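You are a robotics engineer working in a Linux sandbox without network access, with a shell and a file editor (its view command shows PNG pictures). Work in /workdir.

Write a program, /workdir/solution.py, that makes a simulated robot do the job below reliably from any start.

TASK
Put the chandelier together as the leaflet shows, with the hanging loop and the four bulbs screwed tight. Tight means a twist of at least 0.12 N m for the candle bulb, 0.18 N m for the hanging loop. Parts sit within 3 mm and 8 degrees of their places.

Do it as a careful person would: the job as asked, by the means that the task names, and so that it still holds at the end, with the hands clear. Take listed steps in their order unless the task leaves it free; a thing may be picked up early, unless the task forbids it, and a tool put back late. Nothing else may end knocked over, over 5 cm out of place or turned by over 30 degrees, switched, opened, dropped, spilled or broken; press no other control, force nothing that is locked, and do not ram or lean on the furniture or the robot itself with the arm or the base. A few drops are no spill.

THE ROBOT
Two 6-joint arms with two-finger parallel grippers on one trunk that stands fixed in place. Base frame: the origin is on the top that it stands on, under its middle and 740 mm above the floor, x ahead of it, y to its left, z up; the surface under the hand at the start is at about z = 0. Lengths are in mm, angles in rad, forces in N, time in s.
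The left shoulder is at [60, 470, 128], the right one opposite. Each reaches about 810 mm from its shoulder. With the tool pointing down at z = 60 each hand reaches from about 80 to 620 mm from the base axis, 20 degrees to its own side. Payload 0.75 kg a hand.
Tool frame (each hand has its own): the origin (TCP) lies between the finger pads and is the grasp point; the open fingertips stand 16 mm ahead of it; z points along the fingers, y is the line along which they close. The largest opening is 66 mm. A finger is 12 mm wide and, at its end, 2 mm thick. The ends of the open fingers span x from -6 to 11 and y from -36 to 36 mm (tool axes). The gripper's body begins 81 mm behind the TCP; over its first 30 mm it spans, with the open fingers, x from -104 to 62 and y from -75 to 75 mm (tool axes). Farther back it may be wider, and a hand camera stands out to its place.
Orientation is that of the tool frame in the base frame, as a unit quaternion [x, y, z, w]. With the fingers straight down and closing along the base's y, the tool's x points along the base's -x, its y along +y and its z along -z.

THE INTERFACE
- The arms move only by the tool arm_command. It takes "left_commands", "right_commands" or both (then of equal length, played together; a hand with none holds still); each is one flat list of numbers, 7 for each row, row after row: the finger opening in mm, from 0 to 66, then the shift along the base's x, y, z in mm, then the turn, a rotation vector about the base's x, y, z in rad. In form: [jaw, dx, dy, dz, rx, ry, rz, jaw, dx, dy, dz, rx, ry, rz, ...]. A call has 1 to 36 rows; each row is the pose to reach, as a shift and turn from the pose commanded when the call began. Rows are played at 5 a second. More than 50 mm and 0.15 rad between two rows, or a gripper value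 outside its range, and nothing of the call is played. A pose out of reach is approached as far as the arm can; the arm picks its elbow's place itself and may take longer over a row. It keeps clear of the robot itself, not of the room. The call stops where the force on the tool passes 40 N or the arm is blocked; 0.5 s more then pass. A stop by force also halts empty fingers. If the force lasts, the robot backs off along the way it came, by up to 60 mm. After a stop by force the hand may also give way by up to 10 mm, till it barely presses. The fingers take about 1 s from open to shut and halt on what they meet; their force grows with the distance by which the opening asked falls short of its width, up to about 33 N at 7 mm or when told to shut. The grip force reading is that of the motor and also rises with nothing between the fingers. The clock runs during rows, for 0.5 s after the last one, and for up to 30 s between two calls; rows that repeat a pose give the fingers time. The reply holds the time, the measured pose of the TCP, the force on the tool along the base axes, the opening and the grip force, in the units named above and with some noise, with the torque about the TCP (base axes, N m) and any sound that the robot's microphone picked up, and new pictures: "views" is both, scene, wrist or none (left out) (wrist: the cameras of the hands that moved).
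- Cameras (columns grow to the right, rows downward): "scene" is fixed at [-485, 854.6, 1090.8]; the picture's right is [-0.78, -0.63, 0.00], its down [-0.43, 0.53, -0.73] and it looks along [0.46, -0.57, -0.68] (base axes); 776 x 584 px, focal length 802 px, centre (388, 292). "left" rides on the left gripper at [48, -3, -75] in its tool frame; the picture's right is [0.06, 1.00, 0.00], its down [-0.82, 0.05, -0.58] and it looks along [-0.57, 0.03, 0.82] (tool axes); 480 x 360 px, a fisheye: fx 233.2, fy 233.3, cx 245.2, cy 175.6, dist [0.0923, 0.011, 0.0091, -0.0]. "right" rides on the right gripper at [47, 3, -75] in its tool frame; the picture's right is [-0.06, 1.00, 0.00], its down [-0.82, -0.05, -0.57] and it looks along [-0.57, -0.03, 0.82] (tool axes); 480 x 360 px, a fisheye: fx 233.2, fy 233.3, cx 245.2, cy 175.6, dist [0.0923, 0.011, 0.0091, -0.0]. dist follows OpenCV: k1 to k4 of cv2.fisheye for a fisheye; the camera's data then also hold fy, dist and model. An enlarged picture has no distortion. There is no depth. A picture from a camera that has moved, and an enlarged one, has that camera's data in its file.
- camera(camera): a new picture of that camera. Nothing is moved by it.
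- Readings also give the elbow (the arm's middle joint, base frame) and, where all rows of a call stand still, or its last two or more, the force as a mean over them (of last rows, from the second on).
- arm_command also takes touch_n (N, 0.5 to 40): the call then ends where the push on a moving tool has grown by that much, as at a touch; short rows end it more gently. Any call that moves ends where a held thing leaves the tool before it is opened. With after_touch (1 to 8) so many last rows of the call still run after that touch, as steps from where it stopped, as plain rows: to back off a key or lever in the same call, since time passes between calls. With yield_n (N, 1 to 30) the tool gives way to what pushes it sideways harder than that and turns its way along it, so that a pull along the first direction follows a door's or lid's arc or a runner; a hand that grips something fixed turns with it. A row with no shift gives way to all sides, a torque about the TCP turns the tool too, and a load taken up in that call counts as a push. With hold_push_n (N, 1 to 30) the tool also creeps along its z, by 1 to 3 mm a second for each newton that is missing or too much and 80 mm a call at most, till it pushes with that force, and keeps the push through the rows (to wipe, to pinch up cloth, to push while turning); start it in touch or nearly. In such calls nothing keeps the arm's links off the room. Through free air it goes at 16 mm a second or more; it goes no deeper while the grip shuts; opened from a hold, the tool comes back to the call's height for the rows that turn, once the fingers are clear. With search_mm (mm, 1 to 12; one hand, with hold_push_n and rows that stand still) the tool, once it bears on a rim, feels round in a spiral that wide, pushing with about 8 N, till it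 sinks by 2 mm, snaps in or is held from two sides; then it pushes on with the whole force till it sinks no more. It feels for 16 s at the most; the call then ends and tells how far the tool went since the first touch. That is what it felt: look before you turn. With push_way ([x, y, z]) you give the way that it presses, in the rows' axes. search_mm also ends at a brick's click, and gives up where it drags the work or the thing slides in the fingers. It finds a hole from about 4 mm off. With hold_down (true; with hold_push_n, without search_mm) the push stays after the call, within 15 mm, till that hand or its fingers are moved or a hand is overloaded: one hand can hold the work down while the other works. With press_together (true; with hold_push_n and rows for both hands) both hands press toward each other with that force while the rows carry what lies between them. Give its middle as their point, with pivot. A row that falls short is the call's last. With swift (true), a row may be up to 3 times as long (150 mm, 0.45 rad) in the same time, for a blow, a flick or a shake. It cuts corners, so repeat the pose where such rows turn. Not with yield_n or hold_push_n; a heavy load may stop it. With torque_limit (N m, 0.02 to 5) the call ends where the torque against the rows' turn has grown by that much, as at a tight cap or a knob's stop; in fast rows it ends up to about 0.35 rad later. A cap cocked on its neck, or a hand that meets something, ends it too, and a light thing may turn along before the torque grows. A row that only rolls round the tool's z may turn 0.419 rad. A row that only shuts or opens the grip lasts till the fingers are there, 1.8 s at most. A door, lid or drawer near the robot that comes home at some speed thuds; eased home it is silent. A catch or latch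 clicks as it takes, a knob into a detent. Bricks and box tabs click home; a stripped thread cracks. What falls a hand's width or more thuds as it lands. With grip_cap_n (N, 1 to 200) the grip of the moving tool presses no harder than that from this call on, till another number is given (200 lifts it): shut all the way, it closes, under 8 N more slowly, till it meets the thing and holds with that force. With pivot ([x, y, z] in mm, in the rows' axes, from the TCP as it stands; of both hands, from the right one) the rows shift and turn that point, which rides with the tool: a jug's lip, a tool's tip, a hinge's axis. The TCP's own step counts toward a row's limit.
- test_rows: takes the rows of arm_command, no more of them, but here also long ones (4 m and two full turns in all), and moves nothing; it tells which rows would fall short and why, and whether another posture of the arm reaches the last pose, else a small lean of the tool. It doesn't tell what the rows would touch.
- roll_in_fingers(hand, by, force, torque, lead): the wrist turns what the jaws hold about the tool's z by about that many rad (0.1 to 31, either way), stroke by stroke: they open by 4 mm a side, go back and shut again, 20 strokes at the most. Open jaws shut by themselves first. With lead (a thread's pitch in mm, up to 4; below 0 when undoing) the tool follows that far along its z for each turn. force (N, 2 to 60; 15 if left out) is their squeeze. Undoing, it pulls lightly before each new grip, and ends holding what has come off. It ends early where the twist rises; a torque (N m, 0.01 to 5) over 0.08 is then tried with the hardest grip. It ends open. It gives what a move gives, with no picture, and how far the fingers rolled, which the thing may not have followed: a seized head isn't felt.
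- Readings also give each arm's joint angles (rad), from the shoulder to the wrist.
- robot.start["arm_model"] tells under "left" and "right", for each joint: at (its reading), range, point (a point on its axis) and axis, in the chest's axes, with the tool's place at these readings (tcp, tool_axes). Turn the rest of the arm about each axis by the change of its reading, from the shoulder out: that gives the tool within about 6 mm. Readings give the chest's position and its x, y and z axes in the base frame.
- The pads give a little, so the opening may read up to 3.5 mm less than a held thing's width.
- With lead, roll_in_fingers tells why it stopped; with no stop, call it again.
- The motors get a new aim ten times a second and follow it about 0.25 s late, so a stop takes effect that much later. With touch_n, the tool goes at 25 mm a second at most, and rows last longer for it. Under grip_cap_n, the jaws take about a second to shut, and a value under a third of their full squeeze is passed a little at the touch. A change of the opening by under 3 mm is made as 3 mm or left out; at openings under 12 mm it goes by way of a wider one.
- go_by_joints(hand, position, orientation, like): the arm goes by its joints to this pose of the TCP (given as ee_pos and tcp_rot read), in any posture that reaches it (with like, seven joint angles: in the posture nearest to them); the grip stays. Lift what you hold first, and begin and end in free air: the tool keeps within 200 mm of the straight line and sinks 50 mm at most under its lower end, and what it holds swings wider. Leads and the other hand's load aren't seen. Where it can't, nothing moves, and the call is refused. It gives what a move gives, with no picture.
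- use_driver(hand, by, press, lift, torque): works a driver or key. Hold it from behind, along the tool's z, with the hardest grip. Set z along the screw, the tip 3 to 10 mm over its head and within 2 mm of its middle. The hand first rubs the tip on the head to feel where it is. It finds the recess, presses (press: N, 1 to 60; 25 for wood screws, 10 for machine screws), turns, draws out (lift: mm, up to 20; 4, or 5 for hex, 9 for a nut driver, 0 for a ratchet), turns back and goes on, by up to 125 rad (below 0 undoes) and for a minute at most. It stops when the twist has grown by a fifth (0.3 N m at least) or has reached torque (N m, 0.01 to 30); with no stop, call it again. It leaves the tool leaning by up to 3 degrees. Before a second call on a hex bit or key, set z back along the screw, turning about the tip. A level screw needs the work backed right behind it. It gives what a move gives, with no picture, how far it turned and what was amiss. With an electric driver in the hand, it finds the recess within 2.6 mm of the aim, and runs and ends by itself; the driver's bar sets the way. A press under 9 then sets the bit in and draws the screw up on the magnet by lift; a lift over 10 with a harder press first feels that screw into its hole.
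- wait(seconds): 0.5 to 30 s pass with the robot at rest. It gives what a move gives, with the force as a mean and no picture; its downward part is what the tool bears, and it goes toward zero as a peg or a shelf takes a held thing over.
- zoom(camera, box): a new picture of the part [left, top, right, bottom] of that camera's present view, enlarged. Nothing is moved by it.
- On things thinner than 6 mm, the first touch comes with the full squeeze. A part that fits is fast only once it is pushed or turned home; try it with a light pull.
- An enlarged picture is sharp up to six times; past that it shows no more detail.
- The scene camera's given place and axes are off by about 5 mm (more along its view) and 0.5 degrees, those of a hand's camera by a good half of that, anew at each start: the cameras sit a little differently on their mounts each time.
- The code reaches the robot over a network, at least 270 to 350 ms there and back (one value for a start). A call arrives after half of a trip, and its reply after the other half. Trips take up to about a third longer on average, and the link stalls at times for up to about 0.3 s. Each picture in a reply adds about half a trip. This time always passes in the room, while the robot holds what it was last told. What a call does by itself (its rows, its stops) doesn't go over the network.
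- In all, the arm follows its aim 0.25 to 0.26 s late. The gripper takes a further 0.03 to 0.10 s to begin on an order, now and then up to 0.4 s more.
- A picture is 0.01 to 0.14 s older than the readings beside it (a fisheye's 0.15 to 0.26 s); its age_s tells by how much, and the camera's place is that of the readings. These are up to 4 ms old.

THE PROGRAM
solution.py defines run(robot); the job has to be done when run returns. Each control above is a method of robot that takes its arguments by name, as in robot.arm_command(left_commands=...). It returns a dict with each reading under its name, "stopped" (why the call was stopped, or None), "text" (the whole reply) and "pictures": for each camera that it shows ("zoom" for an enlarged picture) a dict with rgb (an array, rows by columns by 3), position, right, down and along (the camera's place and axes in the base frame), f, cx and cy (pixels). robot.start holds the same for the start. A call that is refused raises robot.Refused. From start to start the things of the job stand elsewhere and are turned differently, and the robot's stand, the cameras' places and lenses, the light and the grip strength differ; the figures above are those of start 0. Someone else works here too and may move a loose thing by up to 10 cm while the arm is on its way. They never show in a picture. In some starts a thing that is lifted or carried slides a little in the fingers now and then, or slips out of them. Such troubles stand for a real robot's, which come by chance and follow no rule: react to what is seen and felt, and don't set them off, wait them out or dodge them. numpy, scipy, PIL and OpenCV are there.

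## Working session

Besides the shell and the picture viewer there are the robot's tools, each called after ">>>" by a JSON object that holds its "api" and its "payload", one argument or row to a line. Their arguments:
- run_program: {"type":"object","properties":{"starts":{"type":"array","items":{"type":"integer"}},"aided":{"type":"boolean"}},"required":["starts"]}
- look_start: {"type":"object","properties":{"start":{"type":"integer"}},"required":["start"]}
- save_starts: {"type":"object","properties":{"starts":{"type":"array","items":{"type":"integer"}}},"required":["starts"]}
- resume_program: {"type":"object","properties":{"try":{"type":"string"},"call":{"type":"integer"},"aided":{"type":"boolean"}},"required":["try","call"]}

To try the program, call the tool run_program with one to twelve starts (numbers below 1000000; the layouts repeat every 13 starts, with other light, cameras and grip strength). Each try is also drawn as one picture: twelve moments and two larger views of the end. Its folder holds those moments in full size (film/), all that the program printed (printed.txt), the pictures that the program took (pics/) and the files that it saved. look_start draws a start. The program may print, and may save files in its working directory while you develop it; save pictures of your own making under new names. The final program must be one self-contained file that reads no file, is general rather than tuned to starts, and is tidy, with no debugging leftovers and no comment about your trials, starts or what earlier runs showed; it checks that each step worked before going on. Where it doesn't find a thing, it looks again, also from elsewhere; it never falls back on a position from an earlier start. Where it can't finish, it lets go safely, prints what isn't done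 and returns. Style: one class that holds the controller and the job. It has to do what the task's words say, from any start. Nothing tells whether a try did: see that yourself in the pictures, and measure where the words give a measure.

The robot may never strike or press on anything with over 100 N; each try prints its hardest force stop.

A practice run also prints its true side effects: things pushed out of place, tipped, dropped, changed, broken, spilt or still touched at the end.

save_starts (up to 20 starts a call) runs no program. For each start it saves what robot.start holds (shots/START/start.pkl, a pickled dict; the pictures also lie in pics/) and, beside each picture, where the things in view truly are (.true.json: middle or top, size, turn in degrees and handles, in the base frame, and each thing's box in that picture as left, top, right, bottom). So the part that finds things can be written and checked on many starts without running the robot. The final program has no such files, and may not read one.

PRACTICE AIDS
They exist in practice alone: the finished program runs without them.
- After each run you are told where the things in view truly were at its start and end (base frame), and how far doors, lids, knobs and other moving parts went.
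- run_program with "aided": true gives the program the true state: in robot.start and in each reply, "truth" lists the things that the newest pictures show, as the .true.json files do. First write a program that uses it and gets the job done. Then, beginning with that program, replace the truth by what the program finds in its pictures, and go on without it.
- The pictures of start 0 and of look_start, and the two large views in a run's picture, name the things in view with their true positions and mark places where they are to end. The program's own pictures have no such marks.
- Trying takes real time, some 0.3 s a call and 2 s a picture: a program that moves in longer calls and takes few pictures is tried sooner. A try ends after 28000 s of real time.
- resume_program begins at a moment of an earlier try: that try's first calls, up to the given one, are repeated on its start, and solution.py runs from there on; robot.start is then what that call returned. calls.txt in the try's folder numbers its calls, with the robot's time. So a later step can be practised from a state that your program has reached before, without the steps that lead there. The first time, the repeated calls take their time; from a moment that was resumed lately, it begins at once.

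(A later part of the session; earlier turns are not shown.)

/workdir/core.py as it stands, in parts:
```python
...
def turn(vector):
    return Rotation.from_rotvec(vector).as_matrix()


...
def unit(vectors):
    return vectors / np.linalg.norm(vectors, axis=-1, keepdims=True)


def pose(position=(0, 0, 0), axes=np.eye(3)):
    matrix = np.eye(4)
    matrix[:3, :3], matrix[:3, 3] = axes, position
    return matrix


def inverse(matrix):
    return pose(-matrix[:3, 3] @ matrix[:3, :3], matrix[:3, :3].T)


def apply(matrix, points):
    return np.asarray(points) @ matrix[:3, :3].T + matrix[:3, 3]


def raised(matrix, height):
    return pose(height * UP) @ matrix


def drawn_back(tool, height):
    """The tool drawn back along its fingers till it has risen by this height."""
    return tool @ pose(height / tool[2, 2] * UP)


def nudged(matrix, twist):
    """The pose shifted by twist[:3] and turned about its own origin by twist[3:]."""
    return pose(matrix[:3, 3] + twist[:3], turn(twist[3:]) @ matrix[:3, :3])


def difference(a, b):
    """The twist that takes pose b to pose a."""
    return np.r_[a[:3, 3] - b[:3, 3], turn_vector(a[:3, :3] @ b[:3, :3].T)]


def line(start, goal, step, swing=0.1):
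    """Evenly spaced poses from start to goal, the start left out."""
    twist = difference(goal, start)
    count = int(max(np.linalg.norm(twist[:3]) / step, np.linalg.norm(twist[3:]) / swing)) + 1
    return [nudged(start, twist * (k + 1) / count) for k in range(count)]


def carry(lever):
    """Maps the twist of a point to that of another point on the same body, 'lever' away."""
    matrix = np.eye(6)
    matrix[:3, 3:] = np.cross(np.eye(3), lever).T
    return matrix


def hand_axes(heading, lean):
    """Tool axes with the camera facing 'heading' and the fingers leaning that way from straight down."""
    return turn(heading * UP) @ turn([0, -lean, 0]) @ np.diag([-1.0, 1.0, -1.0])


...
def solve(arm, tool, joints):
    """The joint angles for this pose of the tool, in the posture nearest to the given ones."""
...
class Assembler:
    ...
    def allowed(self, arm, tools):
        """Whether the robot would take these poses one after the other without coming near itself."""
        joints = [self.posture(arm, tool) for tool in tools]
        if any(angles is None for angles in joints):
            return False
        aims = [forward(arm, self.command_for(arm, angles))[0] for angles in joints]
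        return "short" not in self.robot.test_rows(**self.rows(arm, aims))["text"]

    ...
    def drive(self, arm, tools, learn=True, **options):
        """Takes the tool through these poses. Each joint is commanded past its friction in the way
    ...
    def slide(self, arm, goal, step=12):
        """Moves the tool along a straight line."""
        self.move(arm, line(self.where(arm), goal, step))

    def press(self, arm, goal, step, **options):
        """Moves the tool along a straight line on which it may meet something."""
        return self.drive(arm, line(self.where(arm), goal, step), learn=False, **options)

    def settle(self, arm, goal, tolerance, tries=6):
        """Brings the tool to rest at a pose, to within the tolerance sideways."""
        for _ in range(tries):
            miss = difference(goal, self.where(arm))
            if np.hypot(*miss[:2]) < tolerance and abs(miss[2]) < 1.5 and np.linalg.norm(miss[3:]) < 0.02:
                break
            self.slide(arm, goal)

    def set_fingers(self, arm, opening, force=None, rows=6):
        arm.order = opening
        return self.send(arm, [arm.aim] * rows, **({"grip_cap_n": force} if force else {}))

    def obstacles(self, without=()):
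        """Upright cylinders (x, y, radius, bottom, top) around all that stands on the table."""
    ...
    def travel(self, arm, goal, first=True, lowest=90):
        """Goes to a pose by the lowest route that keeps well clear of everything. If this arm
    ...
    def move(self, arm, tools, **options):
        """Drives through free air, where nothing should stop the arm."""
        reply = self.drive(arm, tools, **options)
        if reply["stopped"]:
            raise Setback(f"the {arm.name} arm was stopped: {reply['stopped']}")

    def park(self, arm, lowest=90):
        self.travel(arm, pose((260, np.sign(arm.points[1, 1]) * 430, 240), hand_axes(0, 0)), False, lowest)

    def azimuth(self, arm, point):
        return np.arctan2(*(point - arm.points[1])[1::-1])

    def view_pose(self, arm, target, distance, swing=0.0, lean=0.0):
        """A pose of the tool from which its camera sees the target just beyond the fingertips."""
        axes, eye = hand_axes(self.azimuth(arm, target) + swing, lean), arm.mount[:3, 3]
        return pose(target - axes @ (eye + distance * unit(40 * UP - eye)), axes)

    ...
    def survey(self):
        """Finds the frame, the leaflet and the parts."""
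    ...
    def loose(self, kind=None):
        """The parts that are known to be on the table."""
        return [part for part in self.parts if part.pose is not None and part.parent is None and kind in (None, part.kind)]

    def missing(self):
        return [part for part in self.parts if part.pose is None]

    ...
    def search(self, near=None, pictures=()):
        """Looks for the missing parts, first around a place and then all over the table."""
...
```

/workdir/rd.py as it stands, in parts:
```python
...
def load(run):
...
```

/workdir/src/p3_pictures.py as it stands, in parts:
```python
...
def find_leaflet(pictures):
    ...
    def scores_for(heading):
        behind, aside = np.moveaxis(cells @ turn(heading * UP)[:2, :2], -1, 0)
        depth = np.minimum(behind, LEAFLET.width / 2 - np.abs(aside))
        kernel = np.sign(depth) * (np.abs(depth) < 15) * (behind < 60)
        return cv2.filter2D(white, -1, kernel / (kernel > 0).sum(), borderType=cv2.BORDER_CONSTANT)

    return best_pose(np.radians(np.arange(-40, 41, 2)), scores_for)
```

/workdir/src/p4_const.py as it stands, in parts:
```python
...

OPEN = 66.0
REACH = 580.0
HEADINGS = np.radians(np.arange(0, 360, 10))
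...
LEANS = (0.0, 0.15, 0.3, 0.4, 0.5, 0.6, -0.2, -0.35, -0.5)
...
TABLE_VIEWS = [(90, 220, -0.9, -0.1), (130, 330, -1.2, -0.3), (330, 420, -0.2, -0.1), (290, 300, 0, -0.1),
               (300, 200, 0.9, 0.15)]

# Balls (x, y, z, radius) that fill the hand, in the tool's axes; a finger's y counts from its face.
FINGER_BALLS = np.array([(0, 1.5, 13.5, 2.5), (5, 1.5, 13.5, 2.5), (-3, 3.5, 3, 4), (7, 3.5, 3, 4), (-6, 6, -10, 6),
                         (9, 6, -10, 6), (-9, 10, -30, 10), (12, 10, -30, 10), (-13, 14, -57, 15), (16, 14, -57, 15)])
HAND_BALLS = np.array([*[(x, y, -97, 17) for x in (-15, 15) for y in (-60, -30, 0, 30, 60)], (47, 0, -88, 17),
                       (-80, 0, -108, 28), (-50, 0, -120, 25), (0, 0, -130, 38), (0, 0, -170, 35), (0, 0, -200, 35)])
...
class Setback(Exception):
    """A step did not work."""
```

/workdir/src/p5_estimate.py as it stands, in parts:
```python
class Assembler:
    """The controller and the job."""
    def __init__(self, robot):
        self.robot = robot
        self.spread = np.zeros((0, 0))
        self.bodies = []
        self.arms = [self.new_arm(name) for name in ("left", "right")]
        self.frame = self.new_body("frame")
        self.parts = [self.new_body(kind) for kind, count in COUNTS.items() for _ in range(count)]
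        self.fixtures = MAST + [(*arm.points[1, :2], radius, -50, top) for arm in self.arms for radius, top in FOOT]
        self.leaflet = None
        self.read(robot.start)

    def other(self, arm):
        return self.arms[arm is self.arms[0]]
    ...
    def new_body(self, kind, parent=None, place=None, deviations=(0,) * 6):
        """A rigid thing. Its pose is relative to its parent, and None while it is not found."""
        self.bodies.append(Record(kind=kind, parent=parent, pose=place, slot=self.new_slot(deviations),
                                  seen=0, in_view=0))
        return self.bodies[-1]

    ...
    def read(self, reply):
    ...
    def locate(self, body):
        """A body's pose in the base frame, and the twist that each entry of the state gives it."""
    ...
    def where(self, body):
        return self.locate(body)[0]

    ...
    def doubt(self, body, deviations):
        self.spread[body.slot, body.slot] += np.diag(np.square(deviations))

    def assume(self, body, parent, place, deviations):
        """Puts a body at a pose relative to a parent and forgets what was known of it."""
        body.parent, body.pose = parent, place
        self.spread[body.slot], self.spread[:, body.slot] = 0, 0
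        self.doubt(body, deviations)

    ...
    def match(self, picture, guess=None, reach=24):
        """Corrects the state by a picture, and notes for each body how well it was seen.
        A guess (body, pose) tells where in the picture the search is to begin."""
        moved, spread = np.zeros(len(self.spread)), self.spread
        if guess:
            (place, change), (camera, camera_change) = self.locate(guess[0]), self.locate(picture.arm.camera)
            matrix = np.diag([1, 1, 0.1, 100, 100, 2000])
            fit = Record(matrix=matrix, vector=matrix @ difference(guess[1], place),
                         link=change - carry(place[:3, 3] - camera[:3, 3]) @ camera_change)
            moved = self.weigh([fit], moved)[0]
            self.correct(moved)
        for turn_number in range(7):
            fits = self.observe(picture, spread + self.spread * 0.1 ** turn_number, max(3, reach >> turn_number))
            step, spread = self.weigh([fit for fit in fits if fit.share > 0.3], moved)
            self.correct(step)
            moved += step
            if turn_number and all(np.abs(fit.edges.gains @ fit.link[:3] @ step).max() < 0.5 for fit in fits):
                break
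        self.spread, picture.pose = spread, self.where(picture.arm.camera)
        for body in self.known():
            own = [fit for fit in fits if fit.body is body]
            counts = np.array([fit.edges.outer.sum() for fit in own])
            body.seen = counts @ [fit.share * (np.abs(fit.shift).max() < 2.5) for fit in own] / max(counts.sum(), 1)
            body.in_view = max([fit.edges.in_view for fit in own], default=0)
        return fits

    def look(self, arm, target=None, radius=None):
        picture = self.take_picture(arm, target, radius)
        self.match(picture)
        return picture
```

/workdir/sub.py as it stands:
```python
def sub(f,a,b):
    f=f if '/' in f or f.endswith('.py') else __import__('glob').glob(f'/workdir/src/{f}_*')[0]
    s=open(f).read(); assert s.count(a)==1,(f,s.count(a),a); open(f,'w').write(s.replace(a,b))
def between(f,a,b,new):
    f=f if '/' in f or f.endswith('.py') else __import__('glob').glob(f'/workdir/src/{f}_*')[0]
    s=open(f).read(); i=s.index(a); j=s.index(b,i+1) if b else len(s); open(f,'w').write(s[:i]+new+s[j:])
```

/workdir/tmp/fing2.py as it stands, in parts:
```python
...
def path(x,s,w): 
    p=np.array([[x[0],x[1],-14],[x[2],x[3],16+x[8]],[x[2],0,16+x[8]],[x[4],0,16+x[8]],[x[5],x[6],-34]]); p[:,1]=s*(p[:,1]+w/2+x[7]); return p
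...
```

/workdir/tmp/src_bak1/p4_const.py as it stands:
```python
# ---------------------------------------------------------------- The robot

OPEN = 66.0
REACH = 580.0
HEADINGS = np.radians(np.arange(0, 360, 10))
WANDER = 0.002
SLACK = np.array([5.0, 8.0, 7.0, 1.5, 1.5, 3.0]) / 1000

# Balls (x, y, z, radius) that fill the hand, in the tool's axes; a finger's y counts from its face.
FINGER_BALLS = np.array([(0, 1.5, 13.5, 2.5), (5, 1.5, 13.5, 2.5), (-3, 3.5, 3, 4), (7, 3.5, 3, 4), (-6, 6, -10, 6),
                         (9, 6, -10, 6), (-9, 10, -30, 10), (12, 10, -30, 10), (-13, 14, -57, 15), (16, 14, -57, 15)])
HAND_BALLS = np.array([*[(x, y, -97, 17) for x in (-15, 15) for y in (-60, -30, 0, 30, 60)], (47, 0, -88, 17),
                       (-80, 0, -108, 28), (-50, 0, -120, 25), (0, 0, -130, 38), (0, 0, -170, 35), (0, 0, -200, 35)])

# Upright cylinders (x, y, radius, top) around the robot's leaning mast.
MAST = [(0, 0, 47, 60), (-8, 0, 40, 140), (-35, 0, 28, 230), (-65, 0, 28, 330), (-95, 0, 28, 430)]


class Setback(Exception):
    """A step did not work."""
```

View /workdir/start0/pics/000_scene.png

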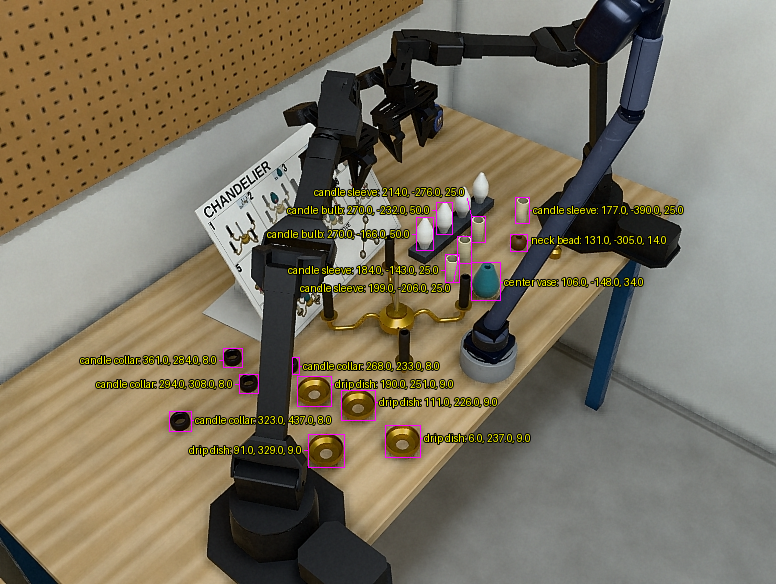

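```bash
cd /workdir && cat tmp/exp_loop.py devlog.py viz.py rd.py; cat runs/023_start5/printed.txt | tail -30 | cut -c1-220
```

```text
import sys; sys.path.insert(0,'/workdir')
from devx import *
def run(robot):
    A=X(robot); L,R=A.arms; A.setup(); A.verbose=False
    for k,z in(('vase',42),('bead',110)): A.move(A.get(k),A.seat((0,0),z,ROD_TOP))
    A.verbose=True; print('LOOP')
    b=A.get('loop')[0]; S=A.seat((0,0),138,ROD_TOP)
    p=A.doplan([b],S,(0,))
    if p is None:
        for spot in A.free_spots(b)[:5]:
            print(spot.position)
            if A.move([b],spot): break
        p=A.doplan([b],S,(0,))
    a=p.arm; A.pick(p)
    P=lambda z: apply(A.frame.pose,np.r_[0,0,z]); hd=A.azimuth(R,P(0))+np.pi/2; top=ROD_TOP
    G=A.bring(a,S,hd); print(a.joints)
    for z in (top-3,top-7,top-11,top-15):
        A.slide(a,G(z),3,learn=False); A.show(a,G(z),f'down {z}'); print('  z',A.where(b)[2,3])
    A.look(a,P(top+15),60); A.held(a)
    z=A.where(b)[2,3]-3
    for k in range(8):
        st=A.spin(a,(0,0),z,hd,hd-np.pi,-1,2,torque_limit=.25); zz=A.where(b)[2,3]; print('stroke',k,'z',zz)
        A.set_fingers(a,52); A.show(a,None,'open')
        if st: break
        T=[A.carry_pose(a,P(zz),h) for h in np.linspace(hd-np.pi,hd,25)[1:]]; A.drive(a,T); A.settle(a,T[-1],1)
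        A.set_fingers(a,0,30,8); A.show(a,T[-1],'shut'); A.doubt(b,[1,.1,2,.02,.03,.1]); A.look(a,P(top+15),60); A.held(a); z=A.where(b)[2,3]-3
    place=A.where(b); A.assume(b,A.frame,inverse(A.frame.pose)@place,[1,1,2,.02,.02,.2]); a.load=None
    A.slide(a,raised(A.where(a),25),10); A.look(a,P(150),70); print(b.pose[:3,3])
    A.park(R); A.cal()
import pickle as _pk, zlib as _zl, os as _os
class _Log:
    """Development wrapper: records every call."""
    def __init__(s, robot):
        s._r = robot; s.Refused = robot.Refused; s.start = robot.start; s.f = open('log.pkl', 'wb'); s.n = 0
        s._put('start', {}, robot.start)
    def _put(s, name, kw, r):
        q = dict(r)
        q['pictures'] = {c: dict({a: b for a, b in p.items() if a != 'rgb'}, crc=_zl.crc32(np.ascontiguousarray(p['rgb']).tobytes())) for c, p in (r.get('pictures') or {}).items()}
        _pk.dump((s.n, name, kw, q), s.f); s.f.flush(); s.n += 1
    def note(s, tag, **kw):
        _pk.dump((s.n, 'note', dict(kw, tag=tag), {}), s.f); s.f.flush()
    def __getattr__(s, name):
        fn = getattr(s._r, name)
        def call(**kw):
            r = fn(**kw); s._put(name, kw, r); return r
        return call
import numpy as np, cv2
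from PIL import Image
MC=dict(black=(0,0,255),brass=(255,200,0),cream=(0,255,0),white=(255,255,255),teal=(0,255,255),brown=(255,0,0))
def overlay(P,fits,k=1.0,normals=False):
    im=cv2.resize((255*(np.clip((P.tones/16)**2-8,0,255)/255.)**.7).astype(np.uint8),None,fx=k,fy=k,interpolation=cv2.INTER_CUBIC)
    for f in fits:
        e=getattr(f,'edges',f); c=(255,0,80) if getattr(f,'share',1)>.35 else (0,120,255)
        for u,n in zip(e.pixels[::2],e.normals[::2]):
            x=((u+.5)*k-.5)*16; cv2.circle(im,(int(x[0]),int(x[1])),11,c,-1,cv2.LINE_AA,4)
            if normals: y=x+n*100; cv2.line(im,(int(x[0]),int(x[1])),(int(y[0]),int(y[1])),c,1,cv2.LINE_AA,4)
    return im
def mats(P): return np.clip(sum(P.materials[k][...,None]*c for k,c in MC.items()),0,255).astype(np.uint8)
def heat(s): return np.clip(np.dstack([s,s,-s])*300,0,255).astype(np.uint8)
def sheet(ims,cols,out):
    h=max(i.shape[0] for i in ims);w=max(i.shape[1] for i in ims); W=np.zeros((h*((len(ims)+cols-1)//cols),w*cols,3),np.uint8)
    for j,i in enumerate(ims): W[j//cols*h:,j%cols*w:][:i.shape[0],:i.shape[1]]=i
    Image.fromarray(W).save(out)
import pickle, glob, zlib, os, json, numpy as np
from PIL import Image
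def load(run):
    if not os.path.isdir(run): run=sorted(glob.glob(f'/workdir/runs/{int(run):03d}_*'))[0]
    fn=glob.glob(run+'/**/log.pkl',recursive=True)[0]
    L=[]
    with open(fn,'rb') as f:
        while True:
            try: L.append(pickle.load(f))
            except (EOFError,pickle.UnpicklingError): break
    ix=run+'/crc.json'
    if os.path.exists(ix): M={int(k):v for k,v in json.load(open(ix)).items()}
    else:
        M={zlib.crc32(np.asarray(Image.open(p).convert('RGB')).tobytes()):p for p in glob.glob(run+'/pics/*.png')}
        json.dump(M,open(ix,'w'))
    for n,name,kw,r in L:
        for c,p in r.get('pictures',{}).items(): p['file']=M.get(p['crc'])
    return L
def rgb(p):
    if 'rgb' not in p: p['rgb']=np.asarray(Image.open(p['file']).convert('RGB'))
    return p['rgb']
down 51 l tcp [274.4 -59.8  81.6] err [ 1.3 -3.5 12.4] [-1.4 -0.4  0.2] F [-0.6, 1.6, 6.1] M [-0.08, -0.02, 0.0] w 23.0 16.6 t 253.3 call 100
placed [0. 0. 0.] [0. 0. 1.] 0.07 frame [183.98  30.95  -0.04] [ 0.05 -0.02  0.56]
plan sleeve ('left', array([ 201., -153.]), 0.6, 300, np.float64(0.91)) 1.0 s
at grip l tcp [ 199.7 -153.1   39.5] err [ 0.6 -0.9  1.1] [ 0.1 -0.   0.2] F [-1.4, 3.0, -0.8] M [-0.1, -0.02, 0.0] w 42.5 0.0 t 272.9 call 110
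lifted l tcp [ 199.8 -153.9   60.4] err [0. 0. 0.] [0. 0. 0.] F [1.1, -8.8, 0.2] M [0.14, 0.04, -0.06] w 24.2 13.1 t 278.8 call 112
place 0.01 300.0
hover l tcp [271.4 119.4 167.3] err [-0.2  0.   0.4] [-0.  -0.4 -0.2] F [2.9, -0.7, -0.9] M [-0.12, -0.08, -0.05] w 24.2 13.0 t 285.2 call 113
 held [4.99 0.21 3.6 ] axis [-0.57  0.   -0.82] sd [0.34 0.2  0.28 0.42 0.68 0.  ] seen 0.75
above l tcp [270.1 118.  156.8] err [-0.7 -0.1 -0. ] [-0.   0.   0.1] F [2.6, -2.0, -0.6] M [-0.06, -0.07, -0.08] w 24.2 12.7 t 287.7 call 115
 held [4.95 0.21 3.66] axis [-0.57 -0.   -0.82] sd [0.25 0.18 0.21 0.37 0.49 0.  ] seen 0.81
above l tcp [270.  118.  157.9] err [-0.7 -0.   1. ] [-0.1 -0.2 -0.4] F [0.3, 1.9, -1.1] M [-0.06, -0.13, -0.1] w 24.2 12.4 t 296.7 call 121
down 101 l tcp [271.5 117.9 140. ] err [ 0.8 -0.1 -0.9] [0.2 0.1 0. ] F [1.0, -0.4, -0.7] M [0.08, 0.07, -0.02] w 24.2 12.5 t 299.3 call 122
down 69 l tcp [271.5 117.7 109. ] err [ 0.8 -0.4 -0.2] [-0.1  0.4  0.3] F [0.5, -3.1, 0.9] M [0.13, 0.02, 0.08] w 24.2 16.0 t 301.9 call 123
down 61 l tcp [271.2 117.7 101.7] err [ 0.5 -0.4  0.4] [-0.4  0.1  0.2] F [-0.7, 1.0, 0.6] M [-0.13, 0.0, 0.06] w 24.2 16.1 t 303.8 call 124
placed [-0.17  0.07  0.93] [ 0. -0.  1.] 0.96 frame [182.88  30.07   0.01] [ 0.04 -0.02  0.82]
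plan sleeve ('right', array([  90., -242.]), 0.0, 140, np.float64(0.18)) 1.0 s
at grip r tcp [  87.6 -243.5   37. ] err [ 0.1 -0.6 -0.9] [-0.1 -0.  -0.5] F [-0.5, -2.3, 1.1] M [-0.09, 0.03, 0.02] w 42.1 0.0 t 331.4 call 135
lifted r tcp [  88.1 -241.5   60.8] err [0. 0. 0.] [0. 0. 0.] F [-0.9, 2.9, -0.4] M [-0.11, -0.04, -0.03] w 25.0 16.3 t 337.2 call 137
place 0.03 59.99999999999999
hover r tcp [272.3 -54.8 167.6] err [-0.9  0.5  3.4] [ 0.3 -0.2 -0.2] F [-0.1, 0.5, 1.0] M [-0.05, 0.11, -0.09] w 25.0 16.8 t 344.1 call 138
 held [1.93 0.01 2.82] axis [-0.  0. -1.] sd [0.42 0.22 0.3  0.37 0.66 0.  ] seen 0.88
above r tcp [274.4 -57.4 154.8] err [ 1.4 -1.7  0.9] [ 0.  -0.  -0.1] F [-0.8, -4.6, 4.2] M [-0.09, -0.19, 0.0] w 24.2 13.6 t 354.9 call 145
 held [1.93 0.01 2.82] axis [-0.  0. -1.] sd [0.42 0.22 0.3  0.37 0.66 0.  ] seen 0.25
above r tcp [274.9 -56.7 154.2] err [ 2.1 -0.8  0.4] [ 0.1 -0.2 -0.1] F [4.9, 4.1, 12.6] M [-0.34, -0.18, 0.1] w 24.6 14.0 t 365.4 call 152
down 101 r tcp [275.1 -56.1 139.2] err [ 2.3 -0.1  1.4] [ 0.2 -0.2 -0.2] F [2.2, -3.1, 9.5] M [-0.07, -0.3, 0.14] w 24.2 13.6 t 368.0 call 153
  STOPPED stopped in row 7 (right hand): the force on the tool passed its limit at 40 N (the readings are from after the stop); the commanded pose is now the measured one
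down 69 r tcp [279.7 -54.8 129.5] err [ 6.9  1.2 23.4] [ 1.5 -1.2 -0.4] F [-0.6, -0.4, -3.1] M [0.1, -0.05, 0.0] w 24.2 13.3 t 370.2 call 154
down 61 r tcp [269.1 -53.8 104.7] err [-3.7  2.2  6.6] [ 0.6 -0.4  0.6] F [-2.8, -4.3, -2.5] M [0.1, -0.06, -0.01] w 24.2 13.2 t 372.8 call 155
placed [0. 0. 0.] [0. 0. 1.] 0.0 frame [182.84  30.2    0.08] [0.02 0.01 0.37]
T1 1798572736.2262502
```

```bash
cd /workdir && cp -r src tmp/src_bak2 && cat > tmp/e.py <<'EOF'
import sys; sys.path.insert(0,'/workdir')
from sub import *
sub('p3','''        return cv2.filter2D(white, -1, kernel / (kernel > 0).sum(), borderType=cv2.BORDER_CONSTANT)
''','''        return cv2.filter2D(white, -1, kernel / (kernel > 0).sum(), borderType=cv2.BORDER_CONSTANT) * (TABLE[..., 0] > 200)
''')
between('p6','    def settle(','    def set_fingers(','''    def tip(self, arm):
        """The point that has to be placed exactly, in the tool's axes: the foot of the load, or the TCP."""
        return np.zeros(3) if arm.load is None else arm.load.pose[:3, 3]

    def fine_line(self, arm, way):
        """Poses that shift the tip a short way by the shoulder and the wrist alone. The waist and
        the elbow, whose friction would throw it aside, stay put."""
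        tool, change = self.locate(arm)
        joints = change[:, arm.slot][:, [1, 3, 4]]
        angles = np.linalg.solve((carry(tool[:3, :3] @ self.tip(arm)) @ joints)[:3], way)
        return line(tool, nudged(tool, joints @ angles), 1.5)

    def settle(self, arm, goal, tolerance):
        """Brings the tool to rest at a pose, with its tip within the tolerance sideways."""
        for _ in range(7):
            tool = self.where(arm)
            way, tilt = apply(goal, self.tip(arm)) - apply(tool, self.tip(arm)), np.linalg.norm(difference(goal, tool)[3:])
            way[2] *= abs(way[2]) > 1.8
            if np.linalg.norm(way) < tolerance and tilt < 0.035:
                break
            self.move(arm, self.fine_line(arm, way) if np.linalg.norm(way) < 4 and tilt < 0.025 else line(tool, goal, 12))

''')
between('p6','    def view_pose(',None,'''    def view_pose(self, arm, target, distance, swing, lean, ahead=0.4):
        """A pose of the tool from which its camera sees the target at this angle ahead of the fingers."""
        axes = hand_axes(self.azimuth(arm, target) + swing, lean)
        return pose(target - axes @ (arm.mount[:3, 3] + distance * turn([0, -ahead, 0])[:, 2]), axes)

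''')
sub('p5','''        self.spread, picture.pose = spread, self.where(picture.arm.camera)
''','''        self.spread, picture.pose = spread, self.where(picture.arm.camera)
''')
sub('p4','''        self.leaflet = None
''','''        self.leaflet = None
        self.seats = [Record(kind=kind, parent=self.frame, place=place, entry=entry, rest=rest, part=None, done=False)
                      for kind, place, entry, rest in STEPS]
''')
EOF
python tmp/e.py && cat > src/p8_handle.py <<'EOF'
    # ------------------------------------------------------------ Planning

    def over(self, seat, height):
        """The point at this height on a seat's axis."""
        return apply(self.where(seat.parent) @ seat.place, height * UP)

    def around(self, point, without=()):
        """The obstacles other than those that stand at this point."""
        cylinders = self.obstacles(without)
        return cylinders[np.linalg.norm(cylinders[:, :2] - point[:2], axis=1) > 8]

    def grip_pose(self, kind, position, heading, lean):
        """The tool's pose when it grips a part of this kind that stands at this position."""
        axes, grip = hand_axes(heading, lean), GRIPS[kind]
        return pose(position + grip.height * UP - axes @ grip.point, axes)

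    def crowding(self, arm, tool, opening, cylinders, margin=0):
        """How poor a pose is, by its nearness to things and to the limits of the arm."""
        stretch = self.stretch(arm, tool)
        swing = abs(np.angle(-complex(*tool[:2, 0]) / complex(*stretch[:2])))
        if np.linalg.norm(stretch) > REACH - 2 or swing > 2.75:
            return np.inf
        gaps = self.gaps(tool, opening, cylinders) - margin
        return (np.inf if gaps.min() < 0 else np.exp(-gaps / 7).sum() + 0.02 * swing ** 2
                + np.exp((np.linalg.norm(stretch) - REACH) / 15) + np.exp((150 - np.linalg.norm(stretch[:2])) / 25))

    def stances(self, arm, kind, position, lean, rise, opening, cylinders, headings=HEADINGS, slant=False):
        """The ways to grip a part at this position and 'rise' higher up, as (cost, heading), best first."""
        found = []
        for heading in headings:
            tool = self.grip_pose(kind, position, heading, lean)
            cost = self.crowding(arm, drawn_back(tool, rise) if slant else raised(tool, rise), opening, cylinders)
            found.append((cost + self.crowding(arm, tool, opening, cylinders) if cost < np.inf else cost, heading))
        return sorted(entry for entry in found if entry[0] < np.inf)

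    def grips(self, arm, part, lean):
        """The ways to pick a part up. The fingers have to pass on either side of the loop's ring."""
        place, headings, grip = self.where(part), HEADINGS, GRIPS[part.kind]
        if part.kind == "loop":
            headings = np.arctan2(place[1, 0], place[0, 0]) + np.linspace(-0.5, 0.5, 9) + np.c_[[0, np.pi]]
        return self.stances(arm, part.kind, place[:3, 3], lean, self.hover(part.kind), min(grip.width + 16, OPEN),
                            self.obstacles([part]), np.ravel(headings), lean < 0)

    def approach(self, plan, height):
        """The tool's pose at this height above its grip on the part. A hand that leans backward,
        to keep off the arm's own foot, comes in along its fingers."""
        tool = self.grip_pose(plan.part.kind, self.where(plan.part)[:3, 3], plan.heading, plan.lean)
        return drawn_back(tool, height) if plan.lean < 0 else raised(tool, height)

    def hover(self, kind):
        """How far above its grip the hand waits for a look at a part."""
        return max(apply(piece.place, piece.rims)[:, 2].max() for piece in PIECES[kind]) - GRIPS[kind].height + 35

    def deliveries(self, arm, seat, lean):
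        """The ways to bring a part down onto a seat."""
        grip = GRIPS[seat.kind]
        position = self.over(seat, seat.rest + grip.drop)
        return self.stances(arm, seat.kind, position, lean, seat.entry + 20 - seat.rest - grip.drop,
                            min(grip.width + 8, OPEN), self.around(position, [arm]))

    def plan(self, parts, seat):
        """The best way to take one of these parts to a seat, or None."""
        plans = []
        for arm in self.arms:
            for lean in LEANS:
                for delivery, _ in self.deliveries(arm, seat, lean)[:1]:
                    plans += [Record(cost=cost + delivery + (1.5 if lean > 0 else 4) * lean ** 2, arm=arm, part=part,
                                     lean=lean, heading=heading)
                              for part in parts for cost, heading in self.grips(arm, part, lean)[:5]]
        for plan in sorted(plans, key=lambda entry: entry.cost)[:40]:
            inward = pose(-3 * unit((self.where(plan.part)[:3, 3] - plan.arm.points[1]) * [1, 1, 0]))
            heights = np.linspace(self.hover(plan.part.kind), -3, 8)
            if self.allowed(plan.arm, [inward @ self.approach(plan, height) for height in heights]):
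                return plan
        return None

    def free_spots(self, part):
        """Seats on the bare table, the roomiest and nearest first."""
        spots = np.mgrid[20:400:20, -400:401:20, 0:1].reshape(3, -1).T.astype(float)
        feet = np.min([np.linalg.norm((spots - arm.points[1])[:, :2], axis=1) for arm in self.arms], axis=0)
        room = np.minimum(self.room(spots, self.obstacles([part])), feet - 150)
        order = np.argsort(0.03 * np.linalg.norm(spots - self.where(part)[:3, 3], axis=1) - np.minimum(room, 70))
        return [Record(kind=part.kind, parent=None, place=pose(spots[k]), entry=15.0, rest=0.0)
                for k in order if room[k] > 40]

    def watch(self, arm, target):
        """Takes a hand to where its camera sees from the side what the other hand does at this
        point. Tells whether there is such a place."""
        other, here, options = self.other(arm), self.where(arm), []
        limbs = self.limbs(other)
        cylinders = np.vstack([self.obstacles(self.arms), limbs + [0, 0, 0, -200, 200]])
        screens = np.vstack([self.around(target, self.arms), limbs])
        for distance, swing, lean in SIDE_VIEWS:
            tool = self.view_pose(arm, target, distance, swing, lean, 1.1 - lean)
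            cost = self.crowding(arm, tool, OPEN, cylinders, 25)
            if cost < np.inf:
                sight = target + np.linspace(60 / distance, 1, 24)[:, None] * ((tool @ arm.mount)[:3, 3] - target)
                options.append((cost + np.exp((15 - self.room(sight, screens).min()) / 10) + distance / 300
                                + np.linalg.norm((tool - here)[:3, 3]) / 1500, tool))
        for _, tool in sorted(options, key=lambda entry: entry[0])[:12]:
            if self.allowed(arm, [tool]):
                arm.order = OPEN
                self.travel(arm, tool, False)
                return True
        return False

    # ------------------------------------------------------------ Handling

    def pick(self, plan):
        """Picks a part up from the table."""
        arm, part, grip = plan.arm, plan.part, GRIPS[plan.part.kind]
        rise, loose_yaw = self.hover(part.kind), 0.1 * (part.kind == "loop")
        arm.order = OPEN
        self.travel(arm, self.approach(plan, rise))
        self.doubt(part, [3, 3, 0, 0, 0, loose_yaw])
        self.look(arm)
        self.look_at(part, arm)
        arm.order = min(grip.width + 16, OPEN)
        self.settle(arm, self.approach(plan, rise - 12), 2)
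        self.slide(arm, self.approach(plan, 6), 8)
        self.settle(arm, self.approach(plan, 0), 1.0)
        self.doubt(part, [1, 1, 0, 0, 0, 0])
        self.look_at(part, arm)
        self.settle(arm, self.approach(plan, 0), 1.0)
        self.set_fingers(arm, 0, grip.force, 8)
        self.take_hold(arm, part)
        tool = raised(self.where(arm), 4)
        self.move(arm, [tool, *line(tool, drawn_back(tool, rise - 12) if plan.lean < 0 else raised(tool, 20), 6)])
        self.look_at(part, arm)

    def look_at(self, part, arm):
        """A close look at a part, which has to be there. If it is not, it counts as missing."""
        place = self.where(part)[:3, 3]
        self.look(arm, place + GRIPS[part.kind].height * UP, 75)
        if part.seen < 0.35:
            if part.parent is None:
                part.pose, part.last = None, place
            raise Setback(f"the {part.kind} is not where it was expected")

    def holds(self, arm, kind):
        """Whether the fingers have shut on something as wide as a part of this kind."""
        return arm.order == 0 and -6 < arm.opening - GRIPS[kind].width < 2

    def take_hold(self, arm, part):
        """The fingers have centred the part between them."""
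        if not self.holds(arm, part.kind):
            raise Setback(f"the fingers did not shut on the {part.kind}")
        held = inverse(self.where(arm)) @ self.where(part)
        axis, centre = held[:3, 2], apply(held, GRIPS[part.kind].height * UP)
        axes = turn(np.cross(axis, unit(axis * [1, 0, 1]))) @ held[:3, :3]
        held = pose(centre * [1, 0, 1] - GRIPS[part.kind].height * axes[:, 2], axes)
        self.assume(part, arm, held, [1.5, 0.3, 1.5, 0.01, 0.04, 0.03 * (part.kind == "loop")])
        arm.load = part

    def carry_pose(self, arm, position, heading):
        """The tool's pose that holds its load upright at this position."""
        axis = arm.load.pose[:3, 2]
        axes = hand_axes(heading, np.arctan2(-axis[0], -axis[2]))
        axes = turn(np.cross(axes @ axis, UP)) @ axes
        return pose(position - axes @ arm.load.pose[:3, 3], axes)

    def look_closely(self, arms, target, bodies):
        """Looks at a point with each of these hands. Tells whether each body was seen by one of them."""
        seen = []
        for arm in arms:
            self.look(arm, target, 65)
            seen.append([body.seen for body in bodies])
        return np.max(seen, axis=0).min() > 0.35

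    def enter(self, arm, seat, goal, eyes):
        """Brings the load onto the top of its rod or post. goal(height) is the tool's pose for it."""
        part, depth = arm.load, min(seat.entry - seat.rest + 1, 8)
        for attempt in range(5):
            self.doubt(part, [2, 0.1, 2, 0.005, 0.08, 0.03 * (part.kind == "loop")])
            self.doubt(self.frame, [1, 1, 0, 0, 0, 0.01])
            if not self.look_closely(eyes, self.over(seat, seat.entry + 15), [part, self.frame]):
                raise Setback(f"the {part.kind} or its seat is not where it was expected")
            self.settle(arm, goal(seat.entry + 6), 1.0)
            self.look_closely(eyes, self.over(seat, seat.entry + 10), [part])
            aside = pose(turn(2.1 * attempt * UP)[0] * (attempt > 1))
            self.settle(arm, aside @ goal(seat.entry + 6), 0.45)
            way = apply(aside, self.over(seat, seat.entry - depth)) - self.where(part)[:3, 3]
            self.drive(arm, self.fine_line(arm, way), learn=False)
            self.doubt(part, [1, 0.1, 1.5, 0.005, 0.06, 0])
            self.doubt(self.frame, [0.7, 0.7, 0, 0, 0, 0.007])
            seen = self.look_closely(eyes, self.over(seat, seat.entry + 5), [part])
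            x, y, z = apply(inverse(self.frame.pose @ seat.place), self.where(part)[:3, 3])
            if seen and np.hypot(x, y) < 2.5 and z < seat.entry - 2.5:
                return
            self.press(arm, raised(self.where(arm), 20), 5)
        raise Setback(f"the {part.kind} does not go onto its seat")

    def put(self, arm, seat):
        """Sets the load down on a seat and makes sure that it sits there."""
        part, grip, axis = arm.load, GRIPS[seat.kind], arm.load.pose[:3, 2]
        ways = self.deliveries(arm, seat, np.arctan2(-axis[0], -axis[2]))
        if not ways:
            raise Setback(f"the {part.kind} cannot be brought to its seat as it is held")

        def goal(height):
            return self.carry_pose(arm, self.over(seat, height), ways[0][1])

        eyes = [arm]
        self.travel(arm, goal(seat.entry + 20))
        if seat.parent is not None:
            eyes += [self.other(arm)] * self.watch(self.other(arm), self.over(seat, seat.entry + 10))
            self.enter(arm, seat, goal, eyes)
        for _ in range(3):
            self.press(arm, goal(seat.rest + grip.drop), 5, touch_n=18)
            if self.where(part)[2, 3] < self.over(seat, seat.rest + max(grip.drop, 0) + 2)[2]:
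                break
        self.let_go(arm, seat)
        self.slide(arm, raised(self.where(arm), max(seat.entry - seat.rest, self.hover(part.kind) - 20) + 20), 10)
        seen = self.look_closely(eyes, self.over(seat, seat.rest + 25), [part])
        if not seen or np.linalg.norm(self.where(part)[:3, 3] - self.over(seat, seat.rest)) > 3 + 5 * (seat.parent is None):
            raise Setback(f"the {part.kind} does not sit as it should")

    def let_go(self, arm, seat):
        part, held = arm.load, inverse(self.where(seat.parent)) @ self.where(arm.load)
        self.set_fingers(arm, min(GRIPS[part.kind].width + 8, OPEN))
        place = pose(apply(seat.place, seat.rest * UP), turn(np.arctan2(held[1, 0], held[0, 0]) * UP))
        self.assume(part, seat.parent, place, [1, 1, 2, 0.02, 0.02, 0.05 * (part.kind == "loop")])
        self.doubt(self.frame, [1, 1, 0, 0, 0, 0.01])
        arm.load, seat.part = None, part

    # ------------------------------------------------------------ Screwing

    def steady_frame(self, arm):
        """Grips a post, clear of where the other hand turns above the rod."""
        options = []
        for post in POSTS:
            foot = (self.frame.pose @ post)[:3, 3]
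            for lean in (0.4, -0.2, -0.4):
                for cost, heading in self.stances(arm, "post", foot, lean, 50, 44, self.around(foot)):
                    balls = apply(inverse(self.frame.pose) @ self.grip_pose("post", foot, heading, lean), HAND_BALLS[:, :3])
                    gaps = np.hypot(np.maximum(np.hypot(*balls.T[:2]) - 110, 0), np.maximum(235 - balls[:, 2], 0))
                    options.append((cost + np.exp((25 + HAND_BALLS[:, 3] - gaps) / 10).sum(), post, heading, lean))
        if not options:
            raise Setback("no post of the frame can be held")
        _, post, heading, lean = min(options, key=lambda entry: entry[0])

        def goal(height):
            return raised(self.grip_pose("post", (self.frame.pose @ post)[:3, 3], heading, lean), height)

        arm.order = 44
        self.travel(arm, goal(55))
        if not self.look_closely([arm], goal(0)[:3, 3], [self.frame]):
            raise Setback("the frame is not where it was expected")
        self.settle(arm, goal(45), 2)
        self.slide(arm, goal(0), 8)
        self.settle(arm, goal(0), 0.8)
        self.set_fingers(arm, 0, GRIPS["post"].force, 8)
        if not self.holds(arm, "post"):
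            raise Setback("the fingers did not shut on the post")

    def withdraw(self, arm, opening):
        """Opens the fingers and lifts them clear of what they stood around."""
        self.set_fingers(arm, opening)
        self.slide(arm, raised(self.where(arm), 65), 10)

    def stroke_start(self, arm, seat, shift):
        """The heading at which half a turn begins. The fingers have to stand on either side of the loop's ring."""
        start = self.azimuth(arm, self.over(seat, 0)) + np.pi / 2
        if seat.kind == "loop":
            ring = self.where(seat.part)[:2, 0]
            shift = np.clip(np.angle(complex(*ring) ** 2 / np.exp(2j * start)) / 2, -1.1, 1.1)
        return start + shift

    def screwing_arm(self, seat):
        """The arm that can best turn the part on this seat, and by how much its strokes are shifted."""
        options, position = [], self.over(seat, seat.rest)
        for arm in self.arms:
            for shift in (0, -0.5, 0.5, -1, 1):
                headings = self.stroke_start(arm, seat, shift) - np.linspace(0, np.pi, 7)
                tools = [self.grip_pose(seat.kind, position, heading, 0) for heading in headings]
                options.append((sum(self.crowding(arm, tool, SCREW_OPENING, self.around(position)) for tool in tools),
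                                arm, shift, tools))
        for cost, arm, shift, tools in sorted(options, key=lambda entry: entry[0]):
            if cost < np.inf and self.allowed(arm, tools):
                return arm, shift
        raise Setback(f"no arm can turn the {seat.kind}")

    def screw(self, seat):
        """Screws the part on a seat down by half turns, till it has twice resisted the full twist."""
        part, grip, thread = seat.part, GRIPS[seat.kind], THREADS[seat.kind]
        arm, shift = self.screwing_arm(seat)
        other, heading, stops = self.other(arm), self.stroke_start(arm, seat, shift), 0

        def goal(facing, rise=0.0):
            return self.grip_pose(seat.kind, self.over(seat, part.pose[2, 3] + rise), facing, 0)

        if seat.kind == "loop":
            self.steady_frame(other)
        elif np.linalg.norm(self.limbs(other)[:, :2] - self.over(seat, 0)[:2], axis=1).min() < 180:
            self.park(other)
        arm.order, home = SCREW_OPENING, self.over(seat, 0)
        self.travel(arm, goal(heading, self.hover(seat.kind)))
        self.look_closely([arm], self.over(seat, seat.rest + 20), [part])
        self.settle(arm, goal(heading, self.hover(seat.kind) - 12), 2)
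        self.slide(arm, goal(heading), 8)
        for _ in range(round(2 * (seat.rest - thread.home) / thread.pitch) + 14):
            self.doubt(self.frame, [0.7, 0.7, 0, 0, 0, 0.01])
            if not self.look_closely([arm], self.over(seat, part.pose[2, 3] + 20), [part]):
                raise Setback(f"the {part.kind} is no longer on its seat")
            self.settle(arm, goal(heading), 0.8)
            self.set_fingers(arm, 0, grip.force, 8)
            if not self.holds(arm, seat.kind):
                raise Setback(f"the fingers did not shut on the {part.kind}")
            before, back = self.where(arm), home - self.over(seat, 0)
            back *= min(1, 2 / max(np.linalg.norm(back), 1e-6))
            reply = self.drive(arm, [pose(share * back) @ goal(heading - share * np.pi, -1 - share * thread.pitch / 2)
                                     for share in np.linspace(0, 1, 30)[1:]], learn=False, torque_limit=thread.twist)
            turned_by = np.angle(complex(*before[:2, 0]) / complex(*self.where(arm)[:2, 0]) / 1j) + np.pi / 2
            self.set_fingers(arm, SCREW_OPENING)
            part.pose = raised(part.pose, -thread.pitch * turned_by / (2 * np.pi)) @ pose(axes=turn(-turned_by * UP))
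            self.doubt(part, [0.2, 0.2, 0.4, 0.01, 0.01, 0.1 * (seat.kind == "loop")])
            resisted = "torque" in (reply["stopped"] or "")
            stops = (stops * (turned_by < 0.6) + 1) * resisted
            if stops >= 2 and part.pose[2, 3] < thread.home + 1.5:
                break
            start = self.stroke_start(arm, seat, shift)
            self.move(arm, [goal(facing) for facing in np.linspace(heading - turned_by, start, 24)[1:]])
            heading = start
        else:
            raise Setback(f"the {part.kind} does not become tight")
        self.withdraw(arm, SCREW_OPENING)
        if seat.kind == "loop":
            self.withdraw(other, 44)

EOF
cat > src/p9_job.py <<'EOF'
    # ------------------------------------------------------------ The job

    def fetch(self, seat):
        """Picks up a part for this seat and gives the arm that holds it. A part that no arm can
        take there from where it stands is first moved to a better place."""
        for _ in range(3):
            for part in self.missing():
                if part.pose is None and part.kind == seat.kind:
                    self.search(part.last)
            parts = self.loose(seat.kind)
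            if not parts:
                raise Setback(f"no {seat.kind} is to be found")
            plan = self.plan(parts, seat)
            if plan is not None:
                self.pick(plan)
                return plan.arm
            for spot in self.free_spots(parts[0])[:40:8]:
                plan = self.plan(parts, spot)
                if plan is not None:
                    self.pick(plan)
                    self.put(plan.arm, spot)
                    break
        raise Setback(f"no {seat.kind} can be taken to its seat")

    def recover(self):
        """After a setback, notes what has been lost and lifts the hands clear."""
        for arm in self.arms:
            self.read(self.robot.wait(seconds=0.5))
            if arm.load is not None and not self.holds(arm, arm.load.kind):
                arm.load.last = self.where(arm.load)[:3, 3]
                arm.load.pose, arm.load.parent, arm.load = None, None, None
            if arm.load is None:
                self.set_fingers(arm, np.clip(arm.opening + 12, 44, OPEN))
            tool = self.where(arm)
            if tool[2, 3] < 200:
                self.press(arm, drawn_back(tool, 30), 8)

    def complete(self, seat):
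        """Does one step of the leaflet, trying again after setbacks."""
        for _ in range(6):
            try:
                if seat.part is None:
                    self.put(next((arm for arm in self.arms if arm.load is not None), None) or self.fetch(seat), seat)
                if seat.kind in THREADS:
                    self.screw(seat)
                seat.done = True
                return
            except Setback as setback:
                print(f"Setback: {setback}.")
                self.recover()
        raise Setback(f"the {seat.kind} could not be fitted")

    def assemble(self):
        try:
            self.survey()
            for seat in self.seats:
                self.complete(seat)
        except Setback as setback:
            print(f"Giving up: {setback}.")
        for arm in self.arms:
            self.park(arm)
        left = [seat.kind for seat in self.seats if not seat.done]
        print("Not done: " + ", ".join(left) + "." if left else "The chandelier is put together.")


def run(robot):
    Assembler(robot).assemble()
EOF
cat > tmp/e.py <<'EOF'
import sys; sys.path.insert(0,'/workdir')
from sub import *
sub('p4','''               (300, 200, 0.9, 0.15)]
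''','''               (300, 200, 0.9, 0.15)]
SIDE_VIEWS = [(distance, swing, lean) for distance in (250, 320, 400) for swing in np.linspace(-1.6, 1.6, 17)
              for lean in (0.2, 0.5, 0.8)]
''')
sub('p4','OPEN = 66.0\n','OPEN, SCREW_OPENING = 66.0, 54.0\n')
sub('p5','''                                  seen=0, in_view=0))''','''                                  seen=0, in_view=0, last=None))''') if 0 else None
sub('p4','''                                  seen=0, in_view=0))''','''                                  seen=0, in_view=0, last=None))''') if 'seen=0, in_view=0' in open('/workdir/src/p4_const.py').read() else sub('p5','''                                  seen=0, in_view=0))''','''                                  seen=0, in_view=0, last=None))''')
EOF
python tmp/e.py; grep -n "self.seats\|last=None" src/*; sed -n 1,40p src/p4*
```

```text
src/p5_estimate.py:29:                                  seen=0, in_view=0, last=None))
src/p9_job.py:56:            for seat in self.seats:
src/p9_job.py:62:        left = [seat.kind for seat in self.seats if not seat.done]
# ---------------------------------------------------------------- The robot

OPEN, SCREW_OPENING = 66.0, 54.0
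REACH = 580.0
HEADINGS = np.radians(np.arange(0, 360, 10))
WANDER = 0.002
SLACK = np.array([5.0, 8.0, 7.0, 1.5, 1.5, 3.0]) / 1000
SCATTER = np.array([2.5, 4.0, 3.5, 2.0, 2.0, 2.5]) / 1000
LEANS = (0.0, 0.15, 0.3, 0.4, 0.5, 0.6, -0.2, -0.35, -0.5)

# Views of the frame (distance, swing, lean) and of an arm's half of the table (x, y, swing, lean).
FRAME_VIEWS = [(400, 0, 0.3), (330, 0.8, 0.25), (300, -0.7, 0.1), (360, -0.3, 0.4), (340, 0.4, 0.1), (430, 0.3, 0.45)]
TABLE_VIEWS = [(90, 220, -0.9, -0.1), (130, 330, -1.2, -0.3), (330, 420, -0.2, -0.1), (290, 300, 0, -0.1),
               (300, 200, 0.9, 0.15)]
SIDE_VIEWS = [(distance, swing, lean) for distance in (250, 320, 400) for swing in np.linspace(-1.6, 1.6, 17)
              for lean in (0.2, 0.5, 0.8)]

# Balls (x, y, z, radius) that fill the hand, in the tool's axes; a finger's y counts from its face.
FINGER_BALLS = np.array([(0, 1.5, 13.5, 2.5), (5, 1.5, 13.5, 2.5), (-3, 3.5, 3, 4), (7, 3.5, 3, 4), (-6, 6, -10, 6),
                         (9, 6, -10, 6), (-9, 10, -30, 10), (12, 10, -30, 10), (-13, 14, -57, 15), (16, 14, -57, 15)])
HAND_BALLS = np.array([*[(x, y, -97, 17) for x in (-15, 15) for y in (-60, -30, 0, 30, 60)], (47, 0, -88, 17),
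                       (-80, 0, -108, 28), (-50, 0, -120, 25), (0, 0, -130, 38), (0, 0, -170, 35), (0, 0, -200, 35)])

# Upright cylinders (x, y, radius, bottom, top) around the robot's leaning mast, and (radius, top) of an arm's foot.
MAST = [(0, 0, 47, -50, 60), (-8, 0, 40, 60, 140), (-35, 0, 28, 140, 230), (-65, 0, 28, 230, 330), (-95, 0, 28, 330, 430)]
FOOT = [(100, 22), (62, 160)]


class Setback(Exception):
    """A step did not work."""

Traceback (most recent call last):
  File "/workdir/tmp/e.py", line 38, in <module>
    sub('p4','''        self.leaflet = None
    ~~~^^^^^^^^^^^^^^^^^^^^^^^^^^^^^^^^^^^^
  File "/workdir/sub.py", line 3, in sub
    s=open(f).read(); assert s.count(a)==1,(f,s.count(a),a); open(f,'w').write(s.replace(a,b))
                             ^^^^^^^^^^^^^
AssertionError: ('/workdir/src/p4_const.py', 0, '        self.leaflet = None\n')
```

```bash
cd /workdir; d=$(ls -dt /tmp/bash_jobs.*/* | head -3); for x in $d; do echo $x; ls -la $x; done; grep -c "def watch" src/p8*
```

```text
/tmp/bash_jobs.1000/111d8ba50ad9
total 20
drwx------ 2 agent agent 4096 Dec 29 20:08 .
drwx------ 3 agent agent 4096 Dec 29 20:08 ..
-rw-r--r-- 1 agent agent    5 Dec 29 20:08 pid
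-rw-r--r-- 1 agent agent    0 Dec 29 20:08 stderr
-rw-r--r-- 1 agent agent   33 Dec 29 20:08 stdout
-rw-r--r-- 1 agent agent  311 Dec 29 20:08 waiter
0
```

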